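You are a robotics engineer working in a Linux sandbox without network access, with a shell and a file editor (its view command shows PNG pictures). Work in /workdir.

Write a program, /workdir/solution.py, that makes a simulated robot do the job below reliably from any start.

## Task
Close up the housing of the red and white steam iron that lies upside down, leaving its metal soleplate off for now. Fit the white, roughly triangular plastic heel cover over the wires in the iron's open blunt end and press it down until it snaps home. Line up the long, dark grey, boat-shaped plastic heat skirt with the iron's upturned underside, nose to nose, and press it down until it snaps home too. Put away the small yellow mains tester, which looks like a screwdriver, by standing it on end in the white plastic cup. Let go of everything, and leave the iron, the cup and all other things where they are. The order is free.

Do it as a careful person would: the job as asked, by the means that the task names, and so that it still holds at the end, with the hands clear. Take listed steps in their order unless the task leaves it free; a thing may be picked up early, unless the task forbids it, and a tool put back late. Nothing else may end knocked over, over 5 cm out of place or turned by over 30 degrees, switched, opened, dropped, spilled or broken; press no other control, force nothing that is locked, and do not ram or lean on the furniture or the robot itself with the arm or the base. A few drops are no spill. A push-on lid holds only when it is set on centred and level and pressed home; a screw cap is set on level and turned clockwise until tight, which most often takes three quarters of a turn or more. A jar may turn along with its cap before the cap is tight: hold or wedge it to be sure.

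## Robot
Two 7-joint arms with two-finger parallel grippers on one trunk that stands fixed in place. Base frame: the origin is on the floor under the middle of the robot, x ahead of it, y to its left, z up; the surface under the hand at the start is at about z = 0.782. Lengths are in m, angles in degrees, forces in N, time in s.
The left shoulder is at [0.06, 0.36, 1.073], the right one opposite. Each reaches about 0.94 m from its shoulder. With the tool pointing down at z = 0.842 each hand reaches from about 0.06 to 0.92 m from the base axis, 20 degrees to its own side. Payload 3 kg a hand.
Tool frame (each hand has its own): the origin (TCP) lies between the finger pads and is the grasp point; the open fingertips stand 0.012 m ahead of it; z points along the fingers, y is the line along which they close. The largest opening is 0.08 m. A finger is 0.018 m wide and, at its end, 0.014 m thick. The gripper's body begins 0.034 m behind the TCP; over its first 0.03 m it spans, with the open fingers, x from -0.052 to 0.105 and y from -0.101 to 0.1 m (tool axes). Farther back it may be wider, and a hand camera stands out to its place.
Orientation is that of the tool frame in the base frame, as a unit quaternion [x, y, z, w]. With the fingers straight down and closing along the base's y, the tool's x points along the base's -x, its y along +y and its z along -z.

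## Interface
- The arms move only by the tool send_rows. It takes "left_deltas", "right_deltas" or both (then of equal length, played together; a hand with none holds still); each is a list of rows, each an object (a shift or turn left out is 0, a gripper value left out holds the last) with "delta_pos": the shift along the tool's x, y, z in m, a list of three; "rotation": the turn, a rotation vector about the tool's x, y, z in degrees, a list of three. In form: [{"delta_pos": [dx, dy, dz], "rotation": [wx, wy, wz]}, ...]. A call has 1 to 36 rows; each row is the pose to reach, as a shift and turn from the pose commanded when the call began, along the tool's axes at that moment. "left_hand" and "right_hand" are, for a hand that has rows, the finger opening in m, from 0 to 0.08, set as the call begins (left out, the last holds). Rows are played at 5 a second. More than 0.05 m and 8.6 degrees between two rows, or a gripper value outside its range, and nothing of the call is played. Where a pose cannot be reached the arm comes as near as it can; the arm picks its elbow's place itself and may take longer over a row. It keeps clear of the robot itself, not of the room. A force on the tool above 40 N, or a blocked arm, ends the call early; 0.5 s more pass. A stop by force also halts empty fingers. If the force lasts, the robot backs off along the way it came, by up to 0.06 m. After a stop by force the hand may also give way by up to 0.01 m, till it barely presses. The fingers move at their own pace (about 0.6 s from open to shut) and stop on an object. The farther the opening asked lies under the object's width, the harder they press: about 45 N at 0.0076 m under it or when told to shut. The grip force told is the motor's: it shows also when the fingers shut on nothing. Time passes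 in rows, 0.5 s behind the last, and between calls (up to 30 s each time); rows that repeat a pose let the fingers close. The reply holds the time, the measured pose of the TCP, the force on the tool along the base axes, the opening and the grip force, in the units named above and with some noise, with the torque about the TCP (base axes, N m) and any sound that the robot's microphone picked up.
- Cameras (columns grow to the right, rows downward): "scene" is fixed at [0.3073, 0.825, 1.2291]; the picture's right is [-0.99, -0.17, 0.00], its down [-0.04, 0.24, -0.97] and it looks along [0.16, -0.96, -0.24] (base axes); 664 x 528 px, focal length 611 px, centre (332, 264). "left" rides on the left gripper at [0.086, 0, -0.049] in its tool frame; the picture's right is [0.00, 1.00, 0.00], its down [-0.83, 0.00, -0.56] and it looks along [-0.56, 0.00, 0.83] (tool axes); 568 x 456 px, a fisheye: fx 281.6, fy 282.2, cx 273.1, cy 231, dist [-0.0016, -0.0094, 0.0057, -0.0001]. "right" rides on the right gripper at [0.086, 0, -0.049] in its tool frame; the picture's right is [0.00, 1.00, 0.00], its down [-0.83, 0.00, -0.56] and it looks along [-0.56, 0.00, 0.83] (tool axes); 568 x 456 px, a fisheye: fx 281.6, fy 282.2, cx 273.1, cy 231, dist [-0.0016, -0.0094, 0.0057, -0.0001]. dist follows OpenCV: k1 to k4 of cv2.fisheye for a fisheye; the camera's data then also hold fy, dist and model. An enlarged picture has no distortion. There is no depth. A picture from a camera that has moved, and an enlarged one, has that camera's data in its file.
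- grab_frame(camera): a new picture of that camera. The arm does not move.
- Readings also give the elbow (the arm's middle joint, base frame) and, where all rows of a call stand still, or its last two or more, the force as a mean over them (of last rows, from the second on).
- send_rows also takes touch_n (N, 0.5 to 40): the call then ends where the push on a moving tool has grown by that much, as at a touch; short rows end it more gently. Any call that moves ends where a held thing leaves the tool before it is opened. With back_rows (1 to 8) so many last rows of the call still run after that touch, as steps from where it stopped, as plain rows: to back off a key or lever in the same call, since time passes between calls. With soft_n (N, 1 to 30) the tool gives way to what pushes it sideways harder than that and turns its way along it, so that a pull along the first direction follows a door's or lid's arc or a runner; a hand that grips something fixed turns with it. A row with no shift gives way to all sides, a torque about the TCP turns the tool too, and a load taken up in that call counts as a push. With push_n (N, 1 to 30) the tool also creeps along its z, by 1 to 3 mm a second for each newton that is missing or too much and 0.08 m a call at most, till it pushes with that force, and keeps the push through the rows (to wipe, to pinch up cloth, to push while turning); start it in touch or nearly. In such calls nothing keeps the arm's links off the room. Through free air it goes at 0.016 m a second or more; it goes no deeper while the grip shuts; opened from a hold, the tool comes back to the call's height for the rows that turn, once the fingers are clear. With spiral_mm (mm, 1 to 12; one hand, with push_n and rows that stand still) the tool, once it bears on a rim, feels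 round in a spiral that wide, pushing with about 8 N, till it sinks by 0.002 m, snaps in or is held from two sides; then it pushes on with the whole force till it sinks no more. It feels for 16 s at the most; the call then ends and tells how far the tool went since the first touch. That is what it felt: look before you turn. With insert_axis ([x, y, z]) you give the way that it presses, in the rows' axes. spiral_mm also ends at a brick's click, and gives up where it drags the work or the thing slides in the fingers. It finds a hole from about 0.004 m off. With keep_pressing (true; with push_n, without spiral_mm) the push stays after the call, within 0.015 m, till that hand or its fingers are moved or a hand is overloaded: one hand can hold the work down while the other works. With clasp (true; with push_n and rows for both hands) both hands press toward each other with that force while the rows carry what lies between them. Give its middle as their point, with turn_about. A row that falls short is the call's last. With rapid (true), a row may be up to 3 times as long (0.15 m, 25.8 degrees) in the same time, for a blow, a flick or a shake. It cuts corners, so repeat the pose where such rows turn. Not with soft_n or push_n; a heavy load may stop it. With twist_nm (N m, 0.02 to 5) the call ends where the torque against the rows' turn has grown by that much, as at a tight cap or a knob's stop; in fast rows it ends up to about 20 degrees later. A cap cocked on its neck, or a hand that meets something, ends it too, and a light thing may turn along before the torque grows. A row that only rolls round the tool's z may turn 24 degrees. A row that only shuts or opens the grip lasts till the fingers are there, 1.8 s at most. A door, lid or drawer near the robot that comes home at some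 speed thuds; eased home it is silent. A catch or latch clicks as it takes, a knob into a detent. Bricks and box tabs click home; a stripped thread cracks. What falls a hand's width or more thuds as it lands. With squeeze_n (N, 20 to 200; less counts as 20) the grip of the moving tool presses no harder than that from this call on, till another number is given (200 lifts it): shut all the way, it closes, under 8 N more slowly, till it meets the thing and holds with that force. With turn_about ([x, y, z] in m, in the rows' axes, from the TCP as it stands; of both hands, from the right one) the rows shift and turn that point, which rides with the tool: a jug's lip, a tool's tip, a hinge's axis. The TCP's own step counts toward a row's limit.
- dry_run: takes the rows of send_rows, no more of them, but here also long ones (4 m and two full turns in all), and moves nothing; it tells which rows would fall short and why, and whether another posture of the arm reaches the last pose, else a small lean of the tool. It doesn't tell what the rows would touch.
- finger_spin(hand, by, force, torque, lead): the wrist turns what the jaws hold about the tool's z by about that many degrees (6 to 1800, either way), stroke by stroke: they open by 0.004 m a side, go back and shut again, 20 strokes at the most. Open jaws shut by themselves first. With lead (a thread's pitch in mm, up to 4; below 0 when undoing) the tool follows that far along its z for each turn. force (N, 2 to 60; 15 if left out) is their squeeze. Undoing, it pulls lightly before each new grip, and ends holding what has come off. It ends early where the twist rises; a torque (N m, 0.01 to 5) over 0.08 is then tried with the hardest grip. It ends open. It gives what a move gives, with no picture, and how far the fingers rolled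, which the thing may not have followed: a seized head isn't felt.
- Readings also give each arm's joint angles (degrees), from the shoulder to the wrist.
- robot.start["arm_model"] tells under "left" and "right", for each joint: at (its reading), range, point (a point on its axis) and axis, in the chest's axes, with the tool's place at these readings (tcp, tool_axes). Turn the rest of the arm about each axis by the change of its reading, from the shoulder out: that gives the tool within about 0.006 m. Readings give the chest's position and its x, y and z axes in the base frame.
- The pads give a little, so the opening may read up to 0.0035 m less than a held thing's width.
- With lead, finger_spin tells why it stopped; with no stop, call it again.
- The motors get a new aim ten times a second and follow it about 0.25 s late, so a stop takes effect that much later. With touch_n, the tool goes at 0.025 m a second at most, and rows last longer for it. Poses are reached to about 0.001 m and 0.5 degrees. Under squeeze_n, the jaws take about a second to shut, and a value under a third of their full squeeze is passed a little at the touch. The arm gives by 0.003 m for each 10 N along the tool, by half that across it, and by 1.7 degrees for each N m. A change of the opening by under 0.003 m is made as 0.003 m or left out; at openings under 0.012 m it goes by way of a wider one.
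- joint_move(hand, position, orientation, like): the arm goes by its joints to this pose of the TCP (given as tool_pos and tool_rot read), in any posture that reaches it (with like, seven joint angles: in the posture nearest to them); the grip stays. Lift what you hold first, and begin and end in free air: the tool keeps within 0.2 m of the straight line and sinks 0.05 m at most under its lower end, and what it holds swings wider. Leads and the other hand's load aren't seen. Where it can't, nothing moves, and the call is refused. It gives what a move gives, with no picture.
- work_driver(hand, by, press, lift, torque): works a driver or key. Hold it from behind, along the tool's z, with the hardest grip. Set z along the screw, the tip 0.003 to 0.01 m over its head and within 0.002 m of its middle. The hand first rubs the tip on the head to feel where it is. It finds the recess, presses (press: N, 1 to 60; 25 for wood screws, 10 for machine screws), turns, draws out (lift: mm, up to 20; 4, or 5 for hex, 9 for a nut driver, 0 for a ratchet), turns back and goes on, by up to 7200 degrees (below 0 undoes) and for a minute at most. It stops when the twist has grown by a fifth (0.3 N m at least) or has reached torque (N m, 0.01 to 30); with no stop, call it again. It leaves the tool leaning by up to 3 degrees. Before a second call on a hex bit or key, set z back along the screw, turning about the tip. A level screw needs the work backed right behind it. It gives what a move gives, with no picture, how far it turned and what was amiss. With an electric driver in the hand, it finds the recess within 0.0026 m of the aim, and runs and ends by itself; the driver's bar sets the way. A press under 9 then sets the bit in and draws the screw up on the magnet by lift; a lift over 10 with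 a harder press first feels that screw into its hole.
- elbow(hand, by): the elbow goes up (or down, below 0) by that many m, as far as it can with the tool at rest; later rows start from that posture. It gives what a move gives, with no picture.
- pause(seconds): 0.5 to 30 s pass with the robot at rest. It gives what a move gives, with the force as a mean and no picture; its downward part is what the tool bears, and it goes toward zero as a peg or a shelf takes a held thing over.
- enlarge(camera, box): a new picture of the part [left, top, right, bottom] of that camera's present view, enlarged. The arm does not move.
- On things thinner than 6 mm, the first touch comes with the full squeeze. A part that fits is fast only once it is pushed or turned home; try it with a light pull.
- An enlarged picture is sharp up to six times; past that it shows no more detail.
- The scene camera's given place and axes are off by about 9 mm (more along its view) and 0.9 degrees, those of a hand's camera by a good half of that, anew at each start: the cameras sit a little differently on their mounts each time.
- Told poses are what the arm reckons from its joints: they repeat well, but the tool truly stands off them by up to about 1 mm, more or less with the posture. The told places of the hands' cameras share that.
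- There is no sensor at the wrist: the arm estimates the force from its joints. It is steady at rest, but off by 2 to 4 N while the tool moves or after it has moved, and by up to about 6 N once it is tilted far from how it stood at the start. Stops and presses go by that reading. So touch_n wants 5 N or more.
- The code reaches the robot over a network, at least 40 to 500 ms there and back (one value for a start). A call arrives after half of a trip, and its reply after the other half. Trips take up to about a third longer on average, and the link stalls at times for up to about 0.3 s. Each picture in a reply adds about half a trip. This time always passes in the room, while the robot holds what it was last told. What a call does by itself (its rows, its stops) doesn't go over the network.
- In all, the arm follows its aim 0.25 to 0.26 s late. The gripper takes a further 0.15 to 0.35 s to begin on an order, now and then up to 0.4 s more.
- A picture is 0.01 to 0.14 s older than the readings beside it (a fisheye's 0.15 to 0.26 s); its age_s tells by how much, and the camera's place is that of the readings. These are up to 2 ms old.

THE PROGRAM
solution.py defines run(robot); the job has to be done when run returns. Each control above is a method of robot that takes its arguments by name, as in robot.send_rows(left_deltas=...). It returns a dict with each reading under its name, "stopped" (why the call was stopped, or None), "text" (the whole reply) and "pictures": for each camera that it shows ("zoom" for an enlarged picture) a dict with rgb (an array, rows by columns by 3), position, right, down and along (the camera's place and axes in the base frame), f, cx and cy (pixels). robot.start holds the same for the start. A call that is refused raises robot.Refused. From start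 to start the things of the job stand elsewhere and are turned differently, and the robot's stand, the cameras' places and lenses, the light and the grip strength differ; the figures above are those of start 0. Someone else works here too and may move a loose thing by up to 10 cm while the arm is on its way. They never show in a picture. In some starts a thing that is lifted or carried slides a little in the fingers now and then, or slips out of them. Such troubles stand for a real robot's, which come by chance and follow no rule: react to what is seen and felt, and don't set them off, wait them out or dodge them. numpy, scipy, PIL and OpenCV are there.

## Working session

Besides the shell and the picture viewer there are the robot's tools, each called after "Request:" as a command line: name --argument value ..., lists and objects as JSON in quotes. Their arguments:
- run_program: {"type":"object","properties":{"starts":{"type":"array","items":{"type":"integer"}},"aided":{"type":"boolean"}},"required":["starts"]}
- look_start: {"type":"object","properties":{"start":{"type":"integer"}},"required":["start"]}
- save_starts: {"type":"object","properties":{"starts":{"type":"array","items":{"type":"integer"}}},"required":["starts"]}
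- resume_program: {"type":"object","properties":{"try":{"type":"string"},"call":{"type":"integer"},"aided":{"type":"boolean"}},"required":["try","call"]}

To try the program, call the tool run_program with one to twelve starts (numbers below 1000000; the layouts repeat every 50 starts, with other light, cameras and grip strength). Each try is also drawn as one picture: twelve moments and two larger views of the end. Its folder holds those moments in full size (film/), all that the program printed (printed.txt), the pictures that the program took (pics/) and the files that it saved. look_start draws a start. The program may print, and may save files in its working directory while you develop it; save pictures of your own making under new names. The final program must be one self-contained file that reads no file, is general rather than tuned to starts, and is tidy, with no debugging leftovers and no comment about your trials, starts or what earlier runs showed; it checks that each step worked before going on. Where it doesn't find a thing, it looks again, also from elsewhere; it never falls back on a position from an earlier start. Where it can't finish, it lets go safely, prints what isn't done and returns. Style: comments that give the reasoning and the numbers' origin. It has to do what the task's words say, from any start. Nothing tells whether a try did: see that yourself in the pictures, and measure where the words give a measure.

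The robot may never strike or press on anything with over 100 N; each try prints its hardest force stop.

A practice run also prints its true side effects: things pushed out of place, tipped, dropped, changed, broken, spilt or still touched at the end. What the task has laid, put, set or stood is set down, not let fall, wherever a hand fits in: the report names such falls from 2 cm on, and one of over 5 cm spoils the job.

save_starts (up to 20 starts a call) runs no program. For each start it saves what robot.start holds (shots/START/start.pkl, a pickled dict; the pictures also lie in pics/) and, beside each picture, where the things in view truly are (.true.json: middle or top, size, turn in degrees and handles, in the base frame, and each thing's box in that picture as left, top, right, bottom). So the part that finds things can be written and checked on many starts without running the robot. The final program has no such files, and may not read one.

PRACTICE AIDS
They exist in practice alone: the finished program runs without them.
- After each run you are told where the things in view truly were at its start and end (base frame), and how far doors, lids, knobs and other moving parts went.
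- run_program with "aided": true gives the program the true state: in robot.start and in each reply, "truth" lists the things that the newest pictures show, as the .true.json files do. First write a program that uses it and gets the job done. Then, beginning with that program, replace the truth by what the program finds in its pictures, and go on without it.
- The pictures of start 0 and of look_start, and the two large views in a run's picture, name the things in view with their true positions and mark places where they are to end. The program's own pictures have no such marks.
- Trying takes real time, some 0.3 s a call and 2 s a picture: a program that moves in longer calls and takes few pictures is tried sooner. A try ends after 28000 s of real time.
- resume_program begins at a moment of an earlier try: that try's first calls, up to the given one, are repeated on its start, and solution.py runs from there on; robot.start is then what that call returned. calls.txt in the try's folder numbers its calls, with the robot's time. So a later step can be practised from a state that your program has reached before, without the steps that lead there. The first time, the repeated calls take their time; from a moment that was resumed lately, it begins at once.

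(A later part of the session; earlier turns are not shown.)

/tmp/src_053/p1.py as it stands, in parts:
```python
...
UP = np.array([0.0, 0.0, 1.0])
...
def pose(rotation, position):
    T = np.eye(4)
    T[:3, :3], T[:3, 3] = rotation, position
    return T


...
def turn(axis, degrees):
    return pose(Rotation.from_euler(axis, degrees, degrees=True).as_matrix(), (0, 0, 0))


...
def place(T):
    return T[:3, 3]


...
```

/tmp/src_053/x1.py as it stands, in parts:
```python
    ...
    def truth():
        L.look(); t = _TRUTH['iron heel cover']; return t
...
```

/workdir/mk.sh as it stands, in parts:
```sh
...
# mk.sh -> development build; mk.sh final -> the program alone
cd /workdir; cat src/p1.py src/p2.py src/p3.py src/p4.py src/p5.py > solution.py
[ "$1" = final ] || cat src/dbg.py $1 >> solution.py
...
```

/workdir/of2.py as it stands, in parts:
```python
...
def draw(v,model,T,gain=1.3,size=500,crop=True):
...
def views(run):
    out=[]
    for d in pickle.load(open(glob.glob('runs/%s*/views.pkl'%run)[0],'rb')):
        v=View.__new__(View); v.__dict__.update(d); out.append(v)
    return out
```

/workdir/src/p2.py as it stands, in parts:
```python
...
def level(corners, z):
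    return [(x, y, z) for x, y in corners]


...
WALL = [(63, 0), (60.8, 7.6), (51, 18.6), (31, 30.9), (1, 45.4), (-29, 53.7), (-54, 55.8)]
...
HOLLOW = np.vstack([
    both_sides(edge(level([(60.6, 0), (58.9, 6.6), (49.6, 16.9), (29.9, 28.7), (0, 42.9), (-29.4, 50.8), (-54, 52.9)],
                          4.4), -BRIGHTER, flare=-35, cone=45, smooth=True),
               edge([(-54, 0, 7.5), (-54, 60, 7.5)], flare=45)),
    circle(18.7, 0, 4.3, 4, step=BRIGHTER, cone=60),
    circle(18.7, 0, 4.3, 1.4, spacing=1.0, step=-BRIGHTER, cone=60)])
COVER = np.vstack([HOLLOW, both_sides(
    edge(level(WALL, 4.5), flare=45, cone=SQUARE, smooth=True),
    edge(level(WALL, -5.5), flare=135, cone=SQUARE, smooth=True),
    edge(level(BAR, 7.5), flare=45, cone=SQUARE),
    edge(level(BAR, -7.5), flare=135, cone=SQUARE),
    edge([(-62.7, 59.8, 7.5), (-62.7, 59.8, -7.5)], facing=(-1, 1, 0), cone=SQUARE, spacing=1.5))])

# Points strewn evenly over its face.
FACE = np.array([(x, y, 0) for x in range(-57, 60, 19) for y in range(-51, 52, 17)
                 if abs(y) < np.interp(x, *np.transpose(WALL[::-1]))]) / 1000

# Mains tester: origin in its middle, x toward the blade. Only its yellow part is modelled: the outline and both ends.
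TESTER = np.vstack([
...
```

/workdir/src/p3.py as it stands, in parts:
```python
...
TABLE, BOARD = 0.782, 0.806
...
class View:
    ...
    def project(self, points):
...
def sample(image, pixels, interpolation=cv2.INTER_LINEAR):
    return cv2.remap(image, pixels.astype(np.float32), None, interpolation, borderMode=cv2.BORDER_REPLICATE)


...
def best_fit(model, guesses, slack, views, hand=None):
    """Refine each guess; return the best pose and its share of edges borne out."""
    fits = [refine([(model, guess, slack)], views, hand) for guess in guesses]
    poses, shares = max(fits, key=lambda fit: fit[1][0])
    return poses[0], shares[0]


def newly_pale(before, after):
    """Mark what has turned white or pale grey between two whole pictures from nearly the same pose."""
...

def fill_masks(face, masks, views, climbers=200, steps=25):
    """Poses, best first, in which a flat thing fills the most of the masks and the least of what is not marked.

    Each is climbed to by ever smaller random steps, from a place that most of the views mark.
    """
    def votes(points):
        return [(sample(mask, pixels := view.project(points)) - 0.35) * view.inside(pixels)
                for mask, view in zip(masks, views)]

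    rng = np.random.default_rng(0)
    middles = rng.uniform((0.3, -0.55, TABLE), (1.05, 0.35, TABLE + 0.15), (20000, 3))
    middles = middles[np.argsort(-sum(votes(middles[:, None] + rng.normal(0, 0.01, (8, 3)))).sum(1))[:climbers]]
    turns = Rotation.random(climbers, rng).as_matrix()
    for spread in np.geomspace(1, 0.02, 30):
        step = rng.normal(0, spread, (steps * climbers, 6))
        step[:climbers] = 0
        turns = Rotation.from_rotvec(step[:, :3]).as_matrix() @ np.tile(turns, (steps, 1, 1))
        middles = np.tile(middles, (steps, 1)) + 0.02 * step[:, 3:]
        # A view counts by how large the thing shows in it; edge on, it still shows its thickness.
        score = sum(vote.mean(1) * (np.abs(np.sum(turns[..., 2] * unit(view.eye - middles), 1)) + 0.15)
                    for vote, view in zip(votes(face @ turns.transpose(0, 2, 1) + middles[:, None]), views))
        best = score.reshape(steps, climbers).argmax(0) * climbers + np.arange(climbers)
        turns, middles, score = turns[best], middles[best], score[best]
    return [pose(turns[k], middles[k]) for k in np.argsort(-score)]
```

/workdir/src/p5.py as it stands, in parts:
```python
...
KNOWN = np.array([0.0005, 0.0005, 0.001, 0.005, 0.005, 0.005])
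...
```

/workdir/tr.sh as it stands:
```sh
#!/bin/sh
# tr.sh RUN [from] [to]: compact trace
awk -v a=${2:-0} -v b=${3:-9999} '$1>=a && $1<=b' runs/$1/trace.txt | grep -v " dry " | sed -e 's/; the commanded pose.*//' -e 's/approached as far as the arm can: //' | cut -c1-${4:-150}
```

Request:
resume_program --try "040_start13" --call 115 --aided true

```text
start 13: the program ran to its end; ended at 809 s after 240 calls; force stops 0; side effects: none; picture: runs/064_start13/film.png
truly, at the start (base frame, m): steam iron housing middle [0.901, -0.066, 0.867], turned 66.0 degrees; yellow mains tester middle [0.486, -0.13, 0.788], turned -90.0 degrees; plastic cup middle [0.393, -0.035, 0.83], turned 156.0 degrees; iron soleplate middle [0.713, -0.135, 0.815], turned 147.0 degrees; iron heel cover middle [0.541, 0.099, 0.789], turned -56.0 degrees; bit case lid middle [0.779, 0.1, 0.819], turned to -0.0 degrees (shut 0.0, open 165.0); red steam seal middle [0.733, 0.062, 0.809], turned -90.0 degrees; screwdriver bit case middle [0.776, 0.108, 0.81], turned -63.0 degrees; black rag middle [0.676, -0.425, 0.799], its own corners [[0.662, -0.26, 0.785], [0.586, -0.575, 0.785], [0.706, -0.574, 0.785], [0.779, -0.282, 0.809]], 56% lying open; large fibre router front antenna middle [0.814, 0.371, 0.838], turned to 4.4 degrees (shut 4.0, open 95.0); iron heat skirt middle [0.882, -0.034, 0.941], turned 57.0 degrees; large fibre router middle [0.885, 0.296, 0.831], turned -40.0 degrees; long red screwdriver middle [0.783, -0.239, 0.816], turned -87.0 degrees; pliers handle middle [0.822, -0.364, 0.812], turned to 0.0 degrees (shut 0.0, open 32.0); steel spring clip middle [0.793, -0.41, 0.808], turned -148.0 degrees
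truly, at the end (base frame, m): steam iron housing middle [0.901, -0.066, 0.867], turned 66.0 degrees; yellow mains tester middle [0.388, -0.032, 0.843], turned 82.0 degrees; plastic cup middle [0.393, -0.035, 0.83], turned 156.0 degrees; black rag middle [0.676, -0.425, 0.799], its own corners [[0.662, -0.26, 0.785], [0.586, -0.575, 0.785], [0.706, -0.574, 0.785], [0.779, -0.282, 0.809]], 56% lying open; fan motor shaft middle [0.789, -0.644, 0.913], turned to -0.0 degrees (shut 0.0, open 360.0); large fibre router front antenna middle [0.814, 0.371, 0.838], turned to 4.4 degrees (shut 4.0, open 95.0); white fan capacitor middle [0.809, -0.454, 0.818], turned -36.0 degrees; steel spring clip middle [0.793, -0.41, 0.808], turned -148.0 degrees; iron heel cover middle [0.799, -0.193, 0.86], turned 63.0 degrees; pliers handle middle [0.822, -0.364, 0.812], turned to 0.0 degrees (shut 0.0, open 32.0); large fibre router power button middle [0.869, 0.363, 0.848], slid to -0.0 (shut 0.0, open 0.002); red pliers middle [0.837, -0.376, 0.813], turned 38.0 degrees
truly, parts that move: bit case lid turns from 0 (shut) to 165 (open) degrees: -0 at the start, -0 to -0 on the way, -0 at the end; large fibre router front antenna turns from 4 (shut) to 95 (open) degrees: 4.4 at the start, 4.4 to 4.4 on the way, 4.4 at the end; pliers handle turns from 0 (shut) to 32 (open) degrees: 0 at the start, 0 to 0 on the way, 0 at the end; skirt's neutral contact slides from 0 (shut) to 2 (open) mm: -0 at the start, -0 to -0 on the way, -0 at the end; skirt's live contact slides from 0 (shut) to 2 (open) mm: -0 at the start, -0 to -0 on the way, -0 at the end; steel terminal screw turns from 0 (shut) to 1080 (open) degrees: 0 at the start, 0 to 0 on the way, 0 at the end; brass terminal screw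 turns from 0 (shut) to 1080 (open) degrees: 360 at the start, 360 to 360 on the way, 360 at the end; fan motor shaft turns from 0 (shut) to 360 (open) degrees: -0 at the start, -0 to -0 on the way, -0 at the end
Setback: the heel cover is no longer where it was.
Setback: the heel cover is no longer where it was.
Setback: no hand can get at the heel cover.
Setback: the heel cover is no longer where it was.
Setback: no hand can get at the heel cover.
Setback: the heel cover is no longer where it was.
done False
```

Request:
resume_program --try "040_start13" --call 117 --aided true

```text
start 13: the program ran to its end; ended at 334 s after 51 calls; force stops 0; side effects: none; picture: runs/065_start13/film.png
truly, at the start (base frame, m): steam iron housing middle [0.901, -0.066, 0.867], turned 66.0 degrees; yellow mains tester middle [0.486, -0.13, 0.788], turned -90.0 degrees; plastic cup middle [0.393, -0.035, 0.83], turned 156.0 degrees; iron soleplate middle [0.713, -0.135, 0.815], turned 147.0 degrees; iron heel cover middle [0.541, 0.099, 0.789], turned -56.0 degrees; bit case lid middle [0.779, 0.1, 0.819], turned to -0.0 degrees (shut 0.0, open 165.0); red steam seal middle [0.733, 0.062, 0.809], turned -90.0 degrees; screwdriver bit case middle [0.776, 0.108, 0.81], turned -63.0 degrees; black rag middle [0.676, -0.425, 0.799], its own corners [[0.662, -0.26, 0.785], [0.586, -0.575, 0.785], [0.706, -0.574, 0.785], [0.779, -0.282, 0.809]], 56% lying open; large fibre router front antenna middle [0.814, 0.371, 0.838], turned to 4.4 degrees (shut 4.0, open 95.0); iron heat skirt middle [0.882, -0.034, 0.941], turned 57.0 degrees; large fibre router middle [0.885, 0.296, 0.831], turned -40.0 degrees; long red screwdriver middle [0.783, -0.239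, 0.816], turned -87.0 degrees; pliers handle middle [0.822, -0.364, 0.812], turned to 0.0 degrees (shut 0.0, open 32.0); steel spring clip middle [0.793, -0.41, 0.808], turned -148.0 degrees
truly, at the end (base frame, m): steam iron housing middle [0.901, -0.066, 0.867], turned 66.0 degrees; yellow mains tester middle [0.388, -0.032, 0.843], turned 82.0 degrees; plastic cup middle [0.393, -0.035, 0.83], turned 156.0 degrees; black rag middle [0.676, -0.425, 0.799], its own corners [[0.662, -0.26, 0.785], [0.586, -0.575, 0.785], [0.706, -0.574, 0.785], [0.779, -0.282, 0.809]], 56% lying open; fan motor shaft middle [0.789, -0.644, 0.913], turned to -0.0 degrees (shut 0.0, open 360.0); large fibre router front antenna middle [0.814, 0.371, 0.838], turned to 4.4 degrees (shut 4.0, open 95.0); white fan capacitor middle [0.809, -0.454, 0.818], turned -36.0 degrees; steel spring clip middle [0.793, -0.41, 0.808], turned -148.0 degrees; small screw middle [0.776, -0.327, 0.809], turned -140.0 degrees; pliers handle middle [0.822, -0.364, 0.812], turned to 0.0 degrees (shut 0.0, open 32.0); small screw middle [0.831, -0.456, 0.809], turned -5.0 degrees; small screw middle [0.829, -0.475, 0.809], turned -175.0 degrees; red pliers middle [0.837, -0.376, 0.813], turned 38.0 degrees; small screw middle [0.838, -0.464, 0.809], turned -170.0 degrees
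truly, parts that move: bit case lid turns from 0 (shut) to 165 (open) degrees: -0 at the start, -0 to -0 on the way, -0 at the end; large fibre router front antenna turns from 4 (shut) to 95 (open) degrees: 4.4 at the start, 4.4 to 4.4 on the way, 4.4 at the end; pliers handle turns from 0 (shut) to 32 (open) degrees: 0 at the start, 0 to 0 on the way, 0 at the end; skirt's neutral contact slides from 0 (shut) to 2 (open) mm: -0 at the start, -0 to -0 on the way, -0 at the end; skirt's live contact slides from 0 (shut) to 2 (open) mm: -0 at the start, -0 to -0 on the way, -0 at the end; brass terminal screw turns from 0 (shut) to 1080 (open) degrees: 360 at the start, 360 to 360 on the way, 360 at the end; steel terminal screw turns from 0 (shut) to 1080 (open) degrees: 0 at the start, 0 to 0 on the way, 0 at the end; fan motor shaft turns from 0 (shut) to 360 (open) degrees: -0 at the start, -0 to -0 on the way, -0 at the end
Setback: no hand can get at the heel cover.
Setback: no hand can get at the heel cover.
Setback: no hand can get at the heel cover.
Setback: no hand can get at the heel cover.
Setback: no hand can get at the heel cover.
Setback: no hand can get at the heel cover.
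done False
```

Request:
resume_program --try "040_start13" --call 118 --aided true

```text
start 13: the program ran to its end; ended at 667 s after 193 calls; force stops 0; side effects: none; picture: runs/066_start13/film.png
truly, at the start (base frame, m): steam iron housing middle [0.901, -0.066, 0.867], turned 66.0 degrees; yellow mains tester middle [0.486, -0.13, 0.788], turned -90.0 degrees; plastic cup middle [0.393, -0.035, 0.83], turned 156.0 degrees; iron soleplate middle [0.713, -0.135, 0.815], turned 147.0 degrees; iron heel cover middle [0.541, 0.099, 0.789], turned -56.0 degrees; bit case lid middle [0.779, 0.1, 0.819], turned to -0.0 degrees (shut 0.0, open 165.0); red steam seal middle [0.733, 0.062, 0.809], turned -90.0 degrees; screwdriver bit case middle [0.776, 0.108, 0.81], turned -63.0 degrees; black rag middle [0.676, -0.425, 0.799], its own corners [[0.662, -0.26, 0.785], [0.586, -0.575, 0.785], [0.706, -0.574, 0.785], [0.779, -0.282, 0.809]], 56% lying open; large fibre router front antenna middle [0.814, 0.371, 0.838], turned to 4.4 degrees (shut 4.0, open 95.0); iron heat skirt middle [0.882, -0.034, 0.941], turned 57.0 degrees; large fibre router middle [0.885, 0.296, 0.831], turned -40.0 degrees; long red screwdriver middle [0.783, -0.239, 0.816], turned -87.0 degrees; pliers handle middle [0.822, -0.364, 0.812], turned to 0.0 degrees (shut 0.0, open 32.0); steel spring clip middle [0.793, -0.41, 0.808], turned -148.0 degrees
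truly, at the end (base frame, m): steam iron housing middle [0.905, -0.067, 0.867], turned 65.0 degrees; yellow mains tester middle [0.388, -0.032, 0.843], turned 82.0 degrees; plastic cup middle [0.393, -0.035, 0.83], turned 156.0 degrees; black rag middle [0.676, -0.425, 0.799], its own corners [[0.662, -0.26, 0.785], [0.586, -0.575, 0.785], [0.706, -0.574, 0.785], [0.779, -0.282, 0.809]], 56% lying open; fan motor shaft middle [0.789, -0.644, 0.913], turned to -0.0 degrees (shut 0.0, open 360.0); large fibre router front antenna middle [0.814, 0.371, 0.838], turned to 4.4 degrees (shut 4.0, open 95.0); white fan capacitor middle [0.809, -0.454, 0.818], turned -36.0 degrees; steel spring clip middle [0.793, -0.41, 0.808], turned -148.0 degrees; small screw middle [0.776, -0.327, 0.809], turned -140.0 degrees; pliers handle middle [0.822, -0.364, 0.812], turned to 0.0 degrees (shut 0.0, open 32.0); large fibre router power button middle [0.869, 0.363, 0.848], slid to -0.0 (shut 0.0, open 0.002); small screw middle [0.831, -0.456, 0.809], turned -5.0 degrees; red pliers middle [0.837, -0.376, 0.813], turned 38.0 degrees; iron heel cover middle [0.836, -0.197, 0.87], turned 65.0 degrees
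truly, parts that move: bit case lid turns from 0 (shut) to 165 (open) degrees: -0 at the start, -0 to -0 on the way, -0 at the end; large fibre router front antenna turns from 4 (shut) to 95 (open) degrees: 4.4 at the start, 4.4 to 4.4 on the way, 4.4 at the end; pliers handle turns from 0 (shut) to 32 (open) degrees: 0 at the start, 0 to 0 on the way, 0 at the end; skirt's neutral contact slides from 0 (shut) to 2 (open) mm: -0 at the start, -0 to -0 on the way, -0 at the end; skirt's live contact slides from 0 (shut) to 2 (open) mm: -0 at the start, -0 to -0 on the way, -0 at the end; brass terminal screw turns from 0 (shut) to 1080 (open) degrees: 360 at the start, 360 to 360 on the way, 360 at the end; steel terminal screw turns from 0 (shut) to 1080 (open) degrees: 0 at the start, 0 to 0 on the way, 0 at the end; fan motor shaft turns from 0 (shut) to 360 (open) degrees: -0 at the start, -0 to -0 on the way, -0 at the end
Setback: something is in the way at the heel cover.
Setback: something is in the way at the heel cover.
Setback: something is in the way at the heel cover.
Setback: something is in the way at the heel cover.
Setback: something is in the way at the heel cover.
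Setback: no hand can get at the heel cover.
done False
```

```bash
cd /workdir; for r in 064 065 066; do echo "== $r"; ./tr.sh ${r}_start13 0 999 170 | sed -e 's/\[0\.[0-9]*, 0\.[0-9]*, 0\.[0-9]*, 0\.[0-9, .]*\]/[..]/' | head -50; done
```

```text
== 064
 10 283.1 spot heel cover False [ 825.  -217.9  908.4   -0.7    0. ] [0.41, 0.44]
 12 287.3 spot heel cover False [ 825.  -217.9  908.4   -0.7    0. ] [0.42, 0.43]
 14 292.8 spot heel cover False [ 825.  -217.9  908.4   -0.7    0. ] [0.47, 0.46]
 22 310.1 spot_tumbled False [ 825.  -217.9  908.4   -0.7    0. ] [-1. -0.  0.] False [0.32, 0.32] ([0.799, -0.193, 0.86], 63.0, 56, [0.777, 0.944])
 35 337.5 spot heel cover True [ 840.9 -484.   792.1   54.1   -1. ] [..]
 42 350.5 way_to right [20] -1.0
 44 355.8 spot heel cover False [ 840.9 -484.   792.1   54.1   -1. ] [..]
 44 355.8 SETBACK the heel cover is no longer where it was
 48 366.4 spot heel cover False [ 840.9 -484.   792.1   54.1   -1. ] [0.38, 0.43]
 50 370.7 spot heel cover False [ 840.9 -484.   792.1   54.1   -1. ] [0.49, 0.44]
 52 376.2 spot heel cover False [ 840.9 -484.   792.1   54.1   -1. ] [0.54, 0.48]
 60 393.7 spot_tumbled False [ 840.9 -484.   792.1   54.1   -1. ] [-0.04 -0.   -1.  ] False [0.32, 0.32] ([0.799, -0.193, 0.86], 63.0, 56, [0.777, 0.944])
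 73 422.1 spot heel cover True [ 840.2 -483.7  791.7   53.4   -1. ] [..]
 80 440.9 way_to right [20] -1.0
 82 446.4 spot heel cover False [ 840.2 -483.7  791.7   53.4   -1. ] [..]
 82 446.4 SETBACK the heel cover is no longer where it was
 86 457.8 spot heel cover False [ 840.2 -483.7  791.7   53.4   -1. ] [0.35, 0.44]
 88 462.3 spot heel cover False [ 840.2 -483.7  791.7   53.4   -1. ] [0.48, 0.45]
 90 468.1 spot heel cover False [ 840.2 -483.7  791.7   53.4   -1. ] [0.5, 0.5]
 98 485.6 spot_tumbled False [ 840.2 -483.7  791.7   53.4   -1. ] [-0.06 -0.01 -1.  ] False [0.32, 0.31] ([0.799, -0.193, 0.86], 63.0, 56, [0.777, 0.944])
111 514.5 spot heel cover True [ 816.1 -498.4  792.2  174.1   -1. ] [..]
119 533.2 SETBACK no hand can get at the heel cover
121 536.8 spot heel cover False [ 816.1 -498.4  792.2  174.1   -1. ] [0.44, 0.42]
123 541.1 spot heel cover False [ 816.1 -498.4  792.2  174.1   -1. ] [0.42, 0.44]
125 546.9 spot heel cover False [ 816.1 -498.4  792.2  174.1   -1. ] [0.51, 0.42]
133 564.3 spot_tumbled False [ 816.1 -498.4  792.2  174.1   -1. ] [ 0.02 -0.   -1.  ] False [0.31, 0.31] ([0.799, -0.193, 0.86], 63.0, 56, [0.777, 0.944])
146 593.0 spot heel cover True [ 804.3 -469.9  813.1   61.5   -1. ] [..]
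153 611.4 way_to right [20] -1.0
155 616.5 spot heel cover False [ 804.3 -469.9  813.1   61.5   -1. ] [..]
155 616.5 SETBACK the heel cover is no longer where it was
159 627.0 spot heel cover False [ 804.3 -469.9  813.1   61.5   -1. ] [0.35, 0.44]
161 631.3 spot heel cover False [ 804.3 -469.9  813.1   61.5   -1. ] [0.48, 0.46]
163 637.0 spot heel cover False [ 804.3 -469.9  813.1   61.5   -1. ] [0.54, 0.57]
171 654.5 spot_tumbled False [ 804.3 -469.9  813.1   61.5   -1. ] [-0.04 -0.01 -1.  ] False [0.32, 0.32] ([0.799, -0.193, 0.86], 63.0, 56, [0.777, 0.944])
184 683.4 spot heel cover True [ 702.9 -144.   811.6  138.8   -1. ] [..]
188 700.3 way_to right [20] -1.0
190 704.4 spot heel cover True [ 723.  -111.5  789.4  158.7   -1. ] [..]
190 704.4 track heel cover [ 723.  -111.5  789.4  158.7   -1. ] []
190 704.4 SETBACK no hand can get at the heel cover
194 714.0 spot heel cover False [ 723.  -111.5  789.4  158.7   -1. ] [0.45, 0.43]
196 718.1 spot heel cover False [ 723.  -111.5  789.4  158.7   -1. ] [0.48, 0.43]
198 723.7 spot heel cover False [ 723.  -111.5  789.4  158.7   -1. ] [0.52, 0.42]
206 741.1 spot_tumbled False [ 723.  -111.5  789.4  158.7   -1. ] [ 0. -0. -1.] False [0.33, 0.34] ([0.799, -0.193, 0.86], 63.0, 56, [0.777, 0.944])
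219 769.6 spot heel cover True [ 839.2 -484.   791.6   54.4   -1. ] [..]
226 787.7 way_to right [20] -1.0
228 793.2 spot heel cover True [ 839.2 -477.4  789.   -51.1   -1. ] [..]
228 793.2 track heel cover [ 839.2 -477.4  789.   -51.1   -1. ] []
236 798.7 way_to right [21] -1.0
238 803.4 spot heel cover False [ 839.2 -477.4  789.   -51.1   -1. ] [..]
238 803.4 SETBACK the heel cover is no longer where it was
== 065
 10 286.2 spot heel cover True [ 915.2 -266.8  814.   176.1   -1. ] [..]
 15 290.5 SETBACK no hand can get at the heel cover
 17 294.4 spot heel cover True [ 915.4 -260.6  814.   176.2    1. ] [0.62, 0.64, 0.45]
 23 298.9 SETBACK no hand can get at the heel cover
 25 303.0 spot heel cover True [ 913.9 -261.5  815.1  176.3   -1. ] [..]
 30 307.7 SETBACK no hand can get at the heel cover
 32 311.7 spot heel cover True [ 914.2 -261.5  814.8  176.    -1. ] [..]
 37 316.1 SETBACK no hand can get at the heel cover
 39 320.1 spot heel cover True [ 913.6 -261.4  815.1  176.3   -1. ] [..]
 44 324.4 SETBACK no hand can get at the heel cover
 46 328.5 spot heel cover True [ 914.  -262.6  814.9  177.5   -1. ] [..]
 51 333.0 SETBACK no hand can get at the heel cover
== 066
 10 288.2 spot heel cover False [ 834.9 -196.6  877.2  170.    -0. ] [0.4, 0.38]
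 12 292.7 spot heel cover False [ 834.9 -196.6  877.2  170.    -0. ] [0.4, 0.39]
 14 298.5 spot heel cover False [ 834.9 -196.6  877.2  170.    -0. ] [0.44, 0.47]
 22 316.1 spot_tumbled True [ 833.2 -195.9  869.    12.3    0. ] [-1. -0.  0.] True [..] ([0.833, -0.196, 0.87], 66.0, 0, [0.807, 0.933])
 29 324.7 way_to right [34] -0.98
 34 336.7 touch stopped in row 16 (right hand) [0.7846, -0.1738, 0.9309] [-0.5, 0.1, 2.2] 18
 34 336.7 SETBACK something is in the way at the heel cover
 38 345.6 spot heel cover False [ 833.2 -195.9  869.    15.9    0. ] [0.64, 0.39, 0.39]
 40 350.0 spot heel cover False [ 833.2 -195.9  869.    15.9    0. ] [0.39, 0.43]
 42 355.6 spot heel cover False [ 833.2 -195.9  869.    15.9    0. ] [0.47, 0.46]
 50 372.9 spot_tumbled True [ 834.6 -195.7  869.     7.5    0. ] [-1.   -0.01  0.  ] True [..] ([0.835, -0.195, 0.87], 66.0, 0, [0.807, 0.933])
 57 381.3 way_to right [37] -0.98
 62 393.4 SETBACK something is in the way at the heel cover
 66 402.8 spot heel cover False [ 834.7 -195.8  869.2   39.6    0. ] [0.66, 0.4, 0.4]
 68 407.1 spot heel cover False [ 834.7 -195.8  869.2   39.6    0. ] [0.41, 0.45]
 70 412.8 spot heel cover False [ 834.7 -195.8  869.2   39.6    0. ] [0.46, 0.47]
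 78 430.1 spot_tumbled True [ 835.4 -196.1  869.    -9.6    0. ] [-1. -0.  0.] True [..] ([0.835, -0.196, 0.87], 66.0, 0, [0.807, 0.933])
 87 439.1 way_to left [28] -0.64
 92 453.3 touch stopped in row 22 (left hand): [0.7836, -0.1716, 0.933] [0.5, 1.4, -3.2] 24
 92 453.3 SETBACK something is in the way at the heel cover
 96 462.8 spot heel cover False [ 835.4 -196.2  869.3 -104.6   -0. ] [0.65, 0.4, 0.36]
 98 467.1 spot heel cover False [ 835.4 -196.2  869.3 -104.6   -0. ] [0.45, 0.44]
100 472.8 spot heel cover False [ 835.4 -196.2  869.3 -104.6   -0. ] [0.43, 0.45]
108 490.2 spot_tumbled True [ 839.9 -198.   868.8 -153.8   -0. ] [-1.    0.01 -0.01] True [..] ([0.84, -0.197, 0.87], 67.0, 0, [0.807, 0.933])
117 499.0 way_to left [31] -0.65
122 512.8 touch stopped in row 20 (left hand): [0.7856, -0.1739, 0.934] [-0.7, 1.6, 0.1] 24
122 512.8 SETBACK something is in the way at the heel cover
126 522.7 spot heel cover False [ 840.2 -197.7  869.2  -30.6   -0. ] [0.68, 0.38, 0.4]
128 527.0 spot heel cover False [ 840.2 -197.7  869.2  -30.6   -0. ] [0.44, 0.44]
130 532.7 spot heel cover False [ 840.2 -197.7  869.2  -30.6   -0. ] [0.45, 0.47]
138 549.9 spot_tumbled True [ 840.2 -197.9  868.9  -20.8    0. ] [-1. -0.  0.] True [..] ([0.84, -0.198, 0.87], 67.0, 0, [0.807, 0.933])
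150 559.8 way_to right [28] -0.64
155 573.5 touch stopped in row 22 (right hand) [0.7904, -0.1767, 0.9304] [-0.4, 1.5, 1.8] 24
155 573.5 SETBACK something is in the way at the heel cover
159 583.1 spot heel cover False [ 840.1 -198.3  868.9  -94.7   -0. ] [0.66, 0.42, 0.4]
161 587.5 spot heel cover False [ 840.1 -198.3  868.9  -94.7   -0. ] [0.38, 0.41]
163 593.3 spot heel cover False [ 840.1 -198.3  868.9  -94.7   -0. ] [0.51, 0.49]
171 610.7 spot_tumbled False [ 840.1 -198.3  868.9  -94.7   -0. ] [-1. -0. -0.] True [0.37, 0.38] ([0.836, -0.197, 0.87], 65.0, 0, [0.807, 0.933])
184 638.8 spot heel cover True [ 702.6 -140.9  812.4  139.2   -1. ] [..]
188 655.5 way_to right [20] -1.0
190 659.6 spot heel cover True [ 722.9 -111.   789.2  158.5   -1. ] [..]
190 659.6 track heel cover [ 722.9 -111.   789.2  158.5   -1. ] []
190 659.6 SETBACK no hand can get at the heel cover
```

```bash
cd /workdir && cat > /tmp/t4.py <<'E'
exec(open('of2.py').read())
import sys
B=views('059')[-4:]
FREE = np.array([0.02, 0.02, 0.02, 0.1, 0.1, 0.2]); KNOWN = np.array([0.0005, 0.0005, 0.001, 0.005, 0.005, 0.005])
OUT=COVER[len(HOLLOW):]
rows=[]
for a in sys.argv[1:]:
    r,k=a.split(':'); V=[v for v in views(r) if v.tag=='look_round']; V=V[4*int(k):4*int(k)+4]; t=np.array(V[-1].truth['iron heel cover']['centre']) if 'iron heel cover' in V[-1].truth else np.zeros(3); t0=time.time()
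    M=[newly_pale(b,a) for b,a in zip(B,V)]
    G=fill_masks(FACE,M,V); print(a,'time',time.time()-t0)
    F=[best_fit(OUT,[T],FREE,V) for T in G[:60]]
    for T,(U,sh) in list(zip(G,F))[:60:15]: print('  ',((place(T)-t)*1000).round(0),'->',((place(U)-t)*1000).round(0),U[2,:3].round(2),'%.2f'%sh)
    best=max(F,key=lambda f:f[1]); print('  best',((place(best[0])-t)*1000).round(0),best[1], 'hollow',[round(best_fit(HOLLOW,[T],KNOWN,V)[1],2) for T in (best[0],best[0]@turn('x',180))],best[0][:3,2].round(2), time.time()-t0)
    rows.append(np.hstack([cv2.resize(np.where(m[...,None]>0.5,(255,0,255),a.rgb).astype(np.uint8),(300,240),interpolation=cv2.INTER_AREA) for m,a in zip(M,V)]+[cv2.copyMakeBorder(im,0,240-im.shape[0],0,180-im.shape[1],0) for im in [draw(v,OUT,best[0],size=180) for v in V]]))
cv2.imwrite('/tmp/m.png',np.vstack(rows)[...,::-1])
E
python /tmp/t4.py 064:0 066:0 066:5; grep -n " dry " runs/066_start13/trace.txt | head -5 | cut -c1-250
```

```text
064:0 time 2.2453575134277344
   [-25.  13.  11.] -> [-24.  14.  10.] [-0.44 -0.76  0.48] 0.29
   [-25.  13.  10.] -> [-25.  14.   9.] [-0.47  0.76 -0.46] 0.29
   [-25.  13.   3.] -> [-25.  13.   4.] [-0.6  0.7 -0.4] 0.27
   [-19.  13.   8.] -> [-20.  14.   8.] [-0.26 -0.79  0.55] 0.30
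  best [-19.  14.   6.] 0.3178192311403768 hollow [np.float64(0.0), np.float64(0.11)] [ 0.42  0.74 -0.52] 4.006439924240112
066:0 time 2.010993242263794
   [10. -8. 38.] -> [11. -7. 37.] [ 0.43 -0.89 -0.15] 0.27
   [ 7. -8. 44.] -> [ 7. -8. 44.] [0.41 0.9  0.14] 0.25
   [-8.  2. 36.] -> [-10.   4.  35.] [ 0.44 -0.88  0.15] 0.33
   [-5. -5. 12.] -> [-6. -2. 12.] [-1.   -0.01 -0.09] 0.27
  best [-2. -1.  4.] 0.4601094966151788 hollow [np.float64(0.15), np.float64(0.0)] [ 0.43  0.9  -0.03] 3.6152467727661133
066:5 time 1.9230976104736328
   [ 5. -7. 36.] -> [ 6. -8. 35.] [ 0.43 -0.9  -0.11] 0.21
   [-17.   5.  43.] -> [-18.   4.  46.] [ 0.55 -0.83  0.11] 0.28
   [-14.   2.  35.] -> [-14.   3.  32.] [ 0.43 -0.89  0.12] 0.26
   [ 7. -2. 28.] -> [ 6. -2. 28.] [ 0.55 -0.81 -0.21] 0.31
  best [-4. -2. 11.] 0.3747319350392925 hollow [np.float64(0.01), np.float64(0.0)] [ 0.46  0.88 -0.06] 3.60322904586792
5: 23 316.1 dry right hand would fall short: row 24, 25, 26, 27, 28, 29, 30 (row 24: joint 7 at its end (1 is at the shoulder); short by 0.003 m and 103.0 degrees; another posture of the arm reaches the last pose)
6: 25 324.7 dry left hand would fall short: row 7, 8, 9, 10 (row 7: the arm is stretched; short by 0.016 m and 1.0 degrees; no clear posture reaches the last pose from here)
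7: 26 324.7 dry left hand would fall short: row 16, 17, 18, 19, 20 (row 16: the arm is stretched; short by 0.033 m and 7.0 degrees; no clear posture reaches the last pose from here)
8: 27 324.7 dry left hand would fall short: row 6, 7, 8, 9, 10, 11 (row 6: the arm is stretched; short by 0.035 m and 2.0 degrees; no clear posture reaches the last pose from here)
9: 28 324.7 dry left hand would fall short: row 11, 12, 13, 14, 15, 16, 17, 18, 19, 20 (row 11: the arm is stretched; short by 0.009 m and 2.0 degrees; no clear posture reaches the last pose from here)
```

View /tmp/m.png

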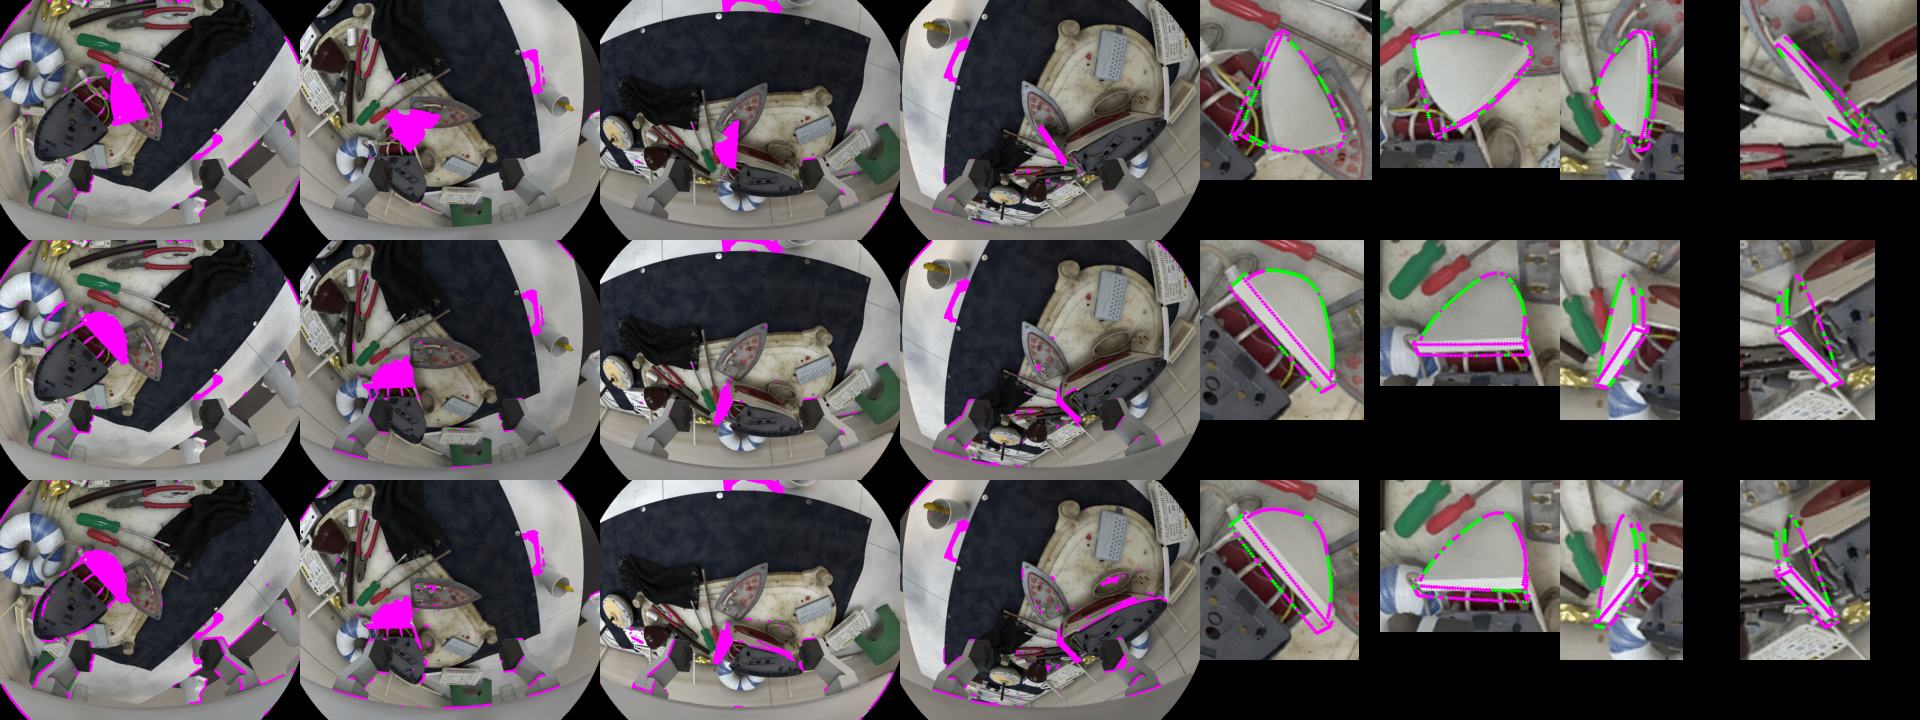

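```bash
cd /workdir && python - <<'E'
s=open('src/p3.py').read()
a=s.index('def fill_masks')
s=s[:a]+'''def fill_masks(corners, masks, views, climbers=200, steps=25):
    """Poses, best first, in which a flat polygon covers the most of what the masks mark and the least of the rest.

    Each is climbed to by ever smaller random steps, from a place that most of the views mark.
    """
    def covered(points, view, running_sum):
        """The sum over a polygon is that of the running sums along its outline (Green's theorem)."""
        pixels = view.project(points)
        following = np.roll(pixels, -1, 1)
        middles, rises = (pixels + following) / 2, (following - pixels)[..., 1]
        return np.sum(sample(running_sum, middles) * rises, 1) * np.sign(np.sum(middles[..., 0] * rises, 1))

    rng, running_sums = np.random.default_rng(0), [np.cumsum(mask - 0.35, 1) for mask in masks]
    places = rng.uniform((0.3, -0.55, TABLE), (1.05, 0.35, TABLE + 0.15), (20000, 3))
    around = places[:, None] + rng.normal(0, 0.01, (8, 3))
    marked = sum(sample(mask, view.project(around)).sum(1) for mask, view in zip(masks, views))
    turns, places = Rotation.random(climbers, rng).as_matrix(), places[np.argsort(-marked)[:climbers]]
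    for spread in np.geomspace(1, 0.02, 30):
        step = rng.normal(0, spread, (steps * climbers, 6))
        step[:climbers] = 0
        turns = Rotation.from_rotvec(step[:, :3]).as_matrix() @ np.tile(turns, (steps, 1, 1))
        places = np.tile(places, (steps, 1)) + 0.02 * step[:, 3:]
        points = corners @ turns.transpose(0, 2, 1) + places[:, None]
        score = sum(covered(points, *both) for both in zip(views, running_sums))
        best = score.reshape(steps, climbers).argmax(0) * climbers + np.arange(climbers)
        turns, places, score = turns[best], places[best], score[best]
    return [pose(turns[k], places[k]) for k in np.argsort(-score)]


'''
open('src/p3.py','w').write(s)
s=open('src/p2.py').read()
a=s.index('# Points strewn'); b=s.index('# Mains tester: origin')
s=s[:a]+'''# Its outline as one polygon.
HALF_FACE = np.array(level(WALL + [(-62.7, y) for y in (60, 40, 20, 0)], 0)) / 1000
FACE = np.vstack([HALF_FACE, HALF_FACE[-2:0:-1] * (1, -1, 1)])

'''+s[b:]
open('src/p2.py','w').write(s)
E
sed -i 's/for T,(U,sh) in list(zip(G,F))\[:60:15\]/for T,(U,sh) in list(zip(G,F))[:60:20]/' /tmp/t4.py; python /tmp/t4.py 064:0 066:0 066:5 060:0 061:0 062:0 063:0; grep -E "press_home" runs/053_start10/joints.txt | head -1;  sed -n '/^ *2[0-4] /p' runs/066_start13/joints.txt | cut -c1-120
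```

```text
064:0 time 1.0585594177246094
   [-23.  11.  12.] -> [-23.  12.  12.] [-0.41 -0.76  0.51] 0.31
   [-23.  11.  12.] -> [-24.  13.  12.] [-0.44  0.76 -0.47] 0.28
   [-23.  12.  11.] -> [-24.  14.  11.] [-0.43  0.76 -0.49] 0.29
  best [-24.  13.  11.] 0.3212105788103826 hollow [np.float64(0.17), np.float64(0.0)] [-0.51 -0.7   0.5 ] 2.6054275035858154
066:0 time 1.0494513511657715
   [-11.  -5.  18.] -> [-10.  -5.  18.] [-0.98 -0.12  0.13] 0.27
   [  1. -11.  49.] -> [  1. -10.  48.] [0.37 0.91 0.19] 0.29
   [ 5. -9. 29.] -> [ 6. -9. 27.] [ 0.12 -0.98 -0.14] 0.21
  best [-7. -2. 13.] 0.32529704503659795 hollow [np.float64(0.0), np.float64(0.06)] [ 0.45  0.88 -0.14] 2.679579496383667
066:5 time 1.047006607055664
   [ -2. -10.  46.] -> [-2. -9. 44.] [ 0.34 -0.92 -0.16] 0.23
   [ 3. -7. 34.] -> [ 3. -7. 35.] [0.52 0.82 0.22] 0.26
   [-19.  -1.  24.] -> [-18.  -1.  23.] [-0.86  0.45 -0.25] 0.25
  best [-12.  -2.  12.] 0.2962477879493417 hollow [np.float64(0.0), np.float64(0.05)] [ 0.46  0.87 -0.16] 2.637789011001587
060:0 time 1.0622174739837646
   [ 905. -243.  853.] -> [ 906. -243.  853.] [ 0.22 -0.02 -0.97] 0.30
   [ 905. -244.  852.] -> [ 905. -243.  852.] [ 0.19 -0.01 -0.98] 0.30
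   [ 900. -244.  853.] -> [ 900. -242.  852.] [ 0.16 -0.25 -0.96] 0.30
  best [ 884. -241.  840.] 0.36647317934463214 hollow [np.float64(0.27), np.float64(0.0)] [-0.25  0.15  0.96] 2.5190603733062744
061:0 time 1.0592045783996582
   [ 785. -237.  833.] -> [ 785. -236.  832.] [ 0.05 -0.05  1.  ] 0.43
   [ 786. -238.  834.] -> [ 786. -237.  832.] [ 0.05 -0.02  1.  ] 0.42
   [ 787. -236.  832.] -> [ 787. -237.  831.] [ 0.04 -0.06  1.  ] 0.46
  best [ 787. -237.  828.] 0.5241349274724176 hollow [np.float64(0.49), np.float64(0.0)] [-0.07 -0.04  1.  ] 2.6017253398895264
062:0 time 1.122854232788086
   [ 804. -198.  870.] -> [ 805. -198.  868.] [-0.48  0.79  0.4 ] 0.29
   [ 804. -197.  868.] -> [ 806. -198.  866.] [-0.49  0.78  0.39] 0.31
   [ 799. -194.  867.] -> [ 801. -192.  862.] [-0.57  0.78  0.28] 0.60
  best [ 801. -192.  862.] 0.6089513663206048 hollow [np.float64(0.01), np.float64(0.0)] [-0.34 -0.9   0.27] 2.643484592437744
063:0 time 1.0846986770629883
   [ 834. -209.  923.] -> [ 832. -208.  924.] [ 0.49 -0.85 -0.17] 0.27
   [ 824. -201.  889.] -> [ 826. -200.  890.] [-0.99  0.06 -0.11] 0.31
   [ 842. -206.  908.] -> [ 840. -204.  908.] [0.51 0.84 0.19] 0.25
  best [ 829. -193.  891.] 0.31425006997668087 hollow [np.float64(0.18), np.float64(0.18)] [-0.39 -0.88  0.28] 2.629427433013916
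72 right [  3  55  31  68 -79  51 -92] [858.  -96.8 953. ] [3.5, -0.8, 2.0] 0.0 ['succeeds', 'fit_skirt', 'g', 'press_home', 'send']
21 right [12 25 23 79 -9 78 95] [ 650.   -19.1 1120.4] [-0.6, -0.5, 2.1] 0.08 ['spot_tumbled', 'look_round', 'fly', 'mov
24 right [-12 -12   5 120   1  72 -72] [ 549.7 -420.3 1150.4] [0.1, 2.0, 1.7] 0.08 ['way_to', 'park', 'fly', 'move', 'se
```

```bash
cd /workdir && python - <<'E'
s=open('src/p3.py').read()
a=s.index('def fill_masks')
s=s[:a]+'''def fill_masks(corners, masks, views, climbers=200, steps=25, against=0.5):
    """Poses, best first, in which a plate covers the most of what the masks mark and the least of the rest.

    The plate's corners are those of its upper face, anticlockwise. Each pose is climbed to by ever smaller random
    steps, from a place that most of the views mark.
    """
    def covered(view, running_sum):
        # Where the plate's side shows, the outline is that of its far face, and elsewhere that of the near one.
        eyes = np.einsum('nij,ni->nj', turns, view.eye - places)[:, None]
        side = -np.sign(np.sum(outward * (eyes - corners), 2) * eyes[..., 2])
        points = corners * np.dstack([np.ones_like(side)] * 2 + [side])
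        pixels = view.project(points @ turns.transpose(0, 2, 1) + places[:, None])
        # The sum over a polygon is that of the running sums along its outline (Green's theorem).
        following = np.roll(pixels, -1, 1)
        middles, rises = (pixels + following) / 2, (following - pixels)[..., 1]
        return -np.sum(sample(running_sum, middles) * rises, 1) * np.sign(eyes[:, 0, 2])

    outward = np.cross(np.roll(corners, -1, 0) - np.roll(corners, 1, 0), UP)
    rng, running_sums = np.random.default_rng(0), [np.cumsum(mask - against, 1) for mask in masks]
    places = rng.uniform((0.3, -0.55, TABLE), (1.05, 0.35, TABLE + 0.15), (20000, 3))
    around = places[:, None] + rng.normal(0, 0.01, (8, 3))
    marked = sum(sample(mask, view.project(around)).sum(1) for mask, view in zip(masks, views))
    turns, places = Rotation.random(climbers, rng).as_matrix(), places[np.argsort(-marked)[:climbers]]
    for spread in np.geomspace(1, 0.02, 40):
        step = rng.normal(0, spread, (steps * climbers, 6))
        step[:climbers] = 0
        turns = Rotation.from_rotvec(step[:, :3]).as_matrix() @ np.tile(turns, (steps, 1, 1))
        places = np.tile(places, (steps, 1)) + 0.04 * step[:, 3:]
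        score = sum(map(covered, views, running_sums))
        best = score.reshape(steps, climbers).argmax(0) * climbers + np.arange(climbers)
        turns, places, score = turns[best], places[best], score[best]
    return [pose(turns[k], places[k]) for k in np.argsort(-score)]


'''
open('src/p3.py','w').write(s)
s=open('src/p2.py').read()
s=s.replace("level(WALL + [(-62.7, y) for y in (60, 40, 20, 0)], 0)","level(WALL, 5) + level([(-54, 60), (-62.7, 60), (-62.7, 40), (-62.7, 20), (-62.7, 0)], 7.5)")
open('src/p2.py','w').write(s)
E
cat > /tmp/t4.py <<'E'
exec(open('of2.py').read())
import sys
B=views('059')[-4:]
FREE = np.array([0.02, 0.02, 0.02, 0.1, 0.1, 0.2]); KNOWN = np.array([0.0005, 0.0005, 0.001, 0.005, 0.005, 0.005])
OUT=COVER[len(HOLLOW):]
TR={'060':(.888,-.238,.837),'061':(.788,-.235,.832),'062':(.802,-.191,.86),'063':(.833,-.196,.87)}
for a in sys.argv[1:]:
    r,k=a.split(':'); V=[v for v in views(r) if v.tag=='look_round']; V=V[4*int(k):4*int(k)+4]; t=np.array(TR.get(r) or V[-1].truth['iron heel cover']['centre']); t0=time.time()
    M=[newly_pale(b,a) for b,a in zip(B,V)]
    for ag in (0.4,0.55,0.7):
        G=fill_masks(FACE,M,V,against=ag)
        F=[best_fit(OUT,[T],FREE,V) for T in G[:100]]
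        k=int(np.argmax([f[1] for f in F])); U,sh=best_fit(OUT,[F[k][0]],FREE,V)
        print(a,ag,'top',((place(G[0])-t)*1000).round(0),'best',k,((place(G[k])-t)*1000).round(0),((place(U)-t)*1000).round(0),'%.2f'%sh,'n',sum(f[1]>0.42 for f in F))
E
python /tmp/t4.py 064:0 066:0 066:5 > /tmp/a.txt & python /tmp/t4.py 060:0 061:0 062:0 063:0; wait; cat /tmp/a.txt
```

```text
060:0 0.4 top [-5. -9. -3.] best 53 [-1. -3.  5.] [ 0. -1.  1.] 0.46 n 16
060:0 0.55 top [ -8. -11.  -2.] best 50 [ -6. -11.  -3.] [ -7. -10.  -1.] 0.36 n 0
060:0 0.7 top [ -8. -12.  -2.] best 50 [ -0.  -8. -12.] [ -2.  -8. -12.] 0.36 n 0
061:0 0.4 top [-517.   83.  255.] best 29 [ 2. -2. -1.] [-1. -1. -0.] 0.67 n 55
061:0 0.55 top [ 2. -2. -2.] best 56 [ 2. -2. -1.] [-1. -1. -0.] 0.67 n 61
061:0 0.7 top [ 2. -2. -3.] best 60 [ 1. -2. -0.] [-1. -0. -2.] 0.63 n 50
062:0 0.4 top [-3. -3.  3.] best 10 [-3. -1.  3.] [-1. -0.  1.] 0.61 n 52
062:0 0.55 top [-3. -1.  2.] best 1 [-3. -1.  3.] [-1. -0.  1.] 0.61 n 49
062:0 0.7 top [-2. -1.  2.] best 17 [-2. -1.  3.] [-1. -0.  1.] 0.61 n 52
063:0 0.4 top [-541.   55.  273.] best 54 [-1. -3.  4.] [ 0.  0. -1.] 0.64 n 23
063:0 0.55 top [ 3. -4. 10.] best 39 [ 0. -2.  4.] [ 0.  0. -1.] 0.64 n 32
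063:0 0.7 top [ 4. -4. 10.] best 31 [ 0. -1.  2.] [ 0.  0. -1.] 0.64 n 28
064:0 0.4 top [-1. -2.  5.] best 61 [-1. -3.  5.] [-1. -1.  1.] 0.65 n 72
064:0 0.55 top [-1. -2.  5.] best 20 [-1. -2.  5.] [-1. -1.  1.] 0.65 n 64
064:0 0.7 top [-0. -1.  4.] best 20 [-1. -1.  3.] [-1. -1.  1.] 0.65 n 56
066:0 0.4 top [-520.   56.  253.] best 79 [-2. -1. -2.] [ 0.  0. -1.] 0.65 n 16
066:0 0.55 top [ 0. -4.  6.] best 71 [-8.  4.  1.] [ 0.  0. -1.] 0.65 n 44
066:0 0.7 top [ 0. -3.  5.] best 31 [-7.  4.  1.] [ 0.  0. -1.] 0.65 n 29
066:5 0.4 top [-507.   58.  206.] best 73 [-1. -3.  5.] [ 0. -0. -1.] 0.62 n 25
066:5 0.55 top [ 9. -9. 36.] best 77 [-2. -1.  2.] [ 0. -0. -1.] 0.62 n 41
066:5 0.7 top [-5. -1. 10.] best 7 [ 1. -2.  5.] [ 0. -0. -1.] 0.62 n 22
```

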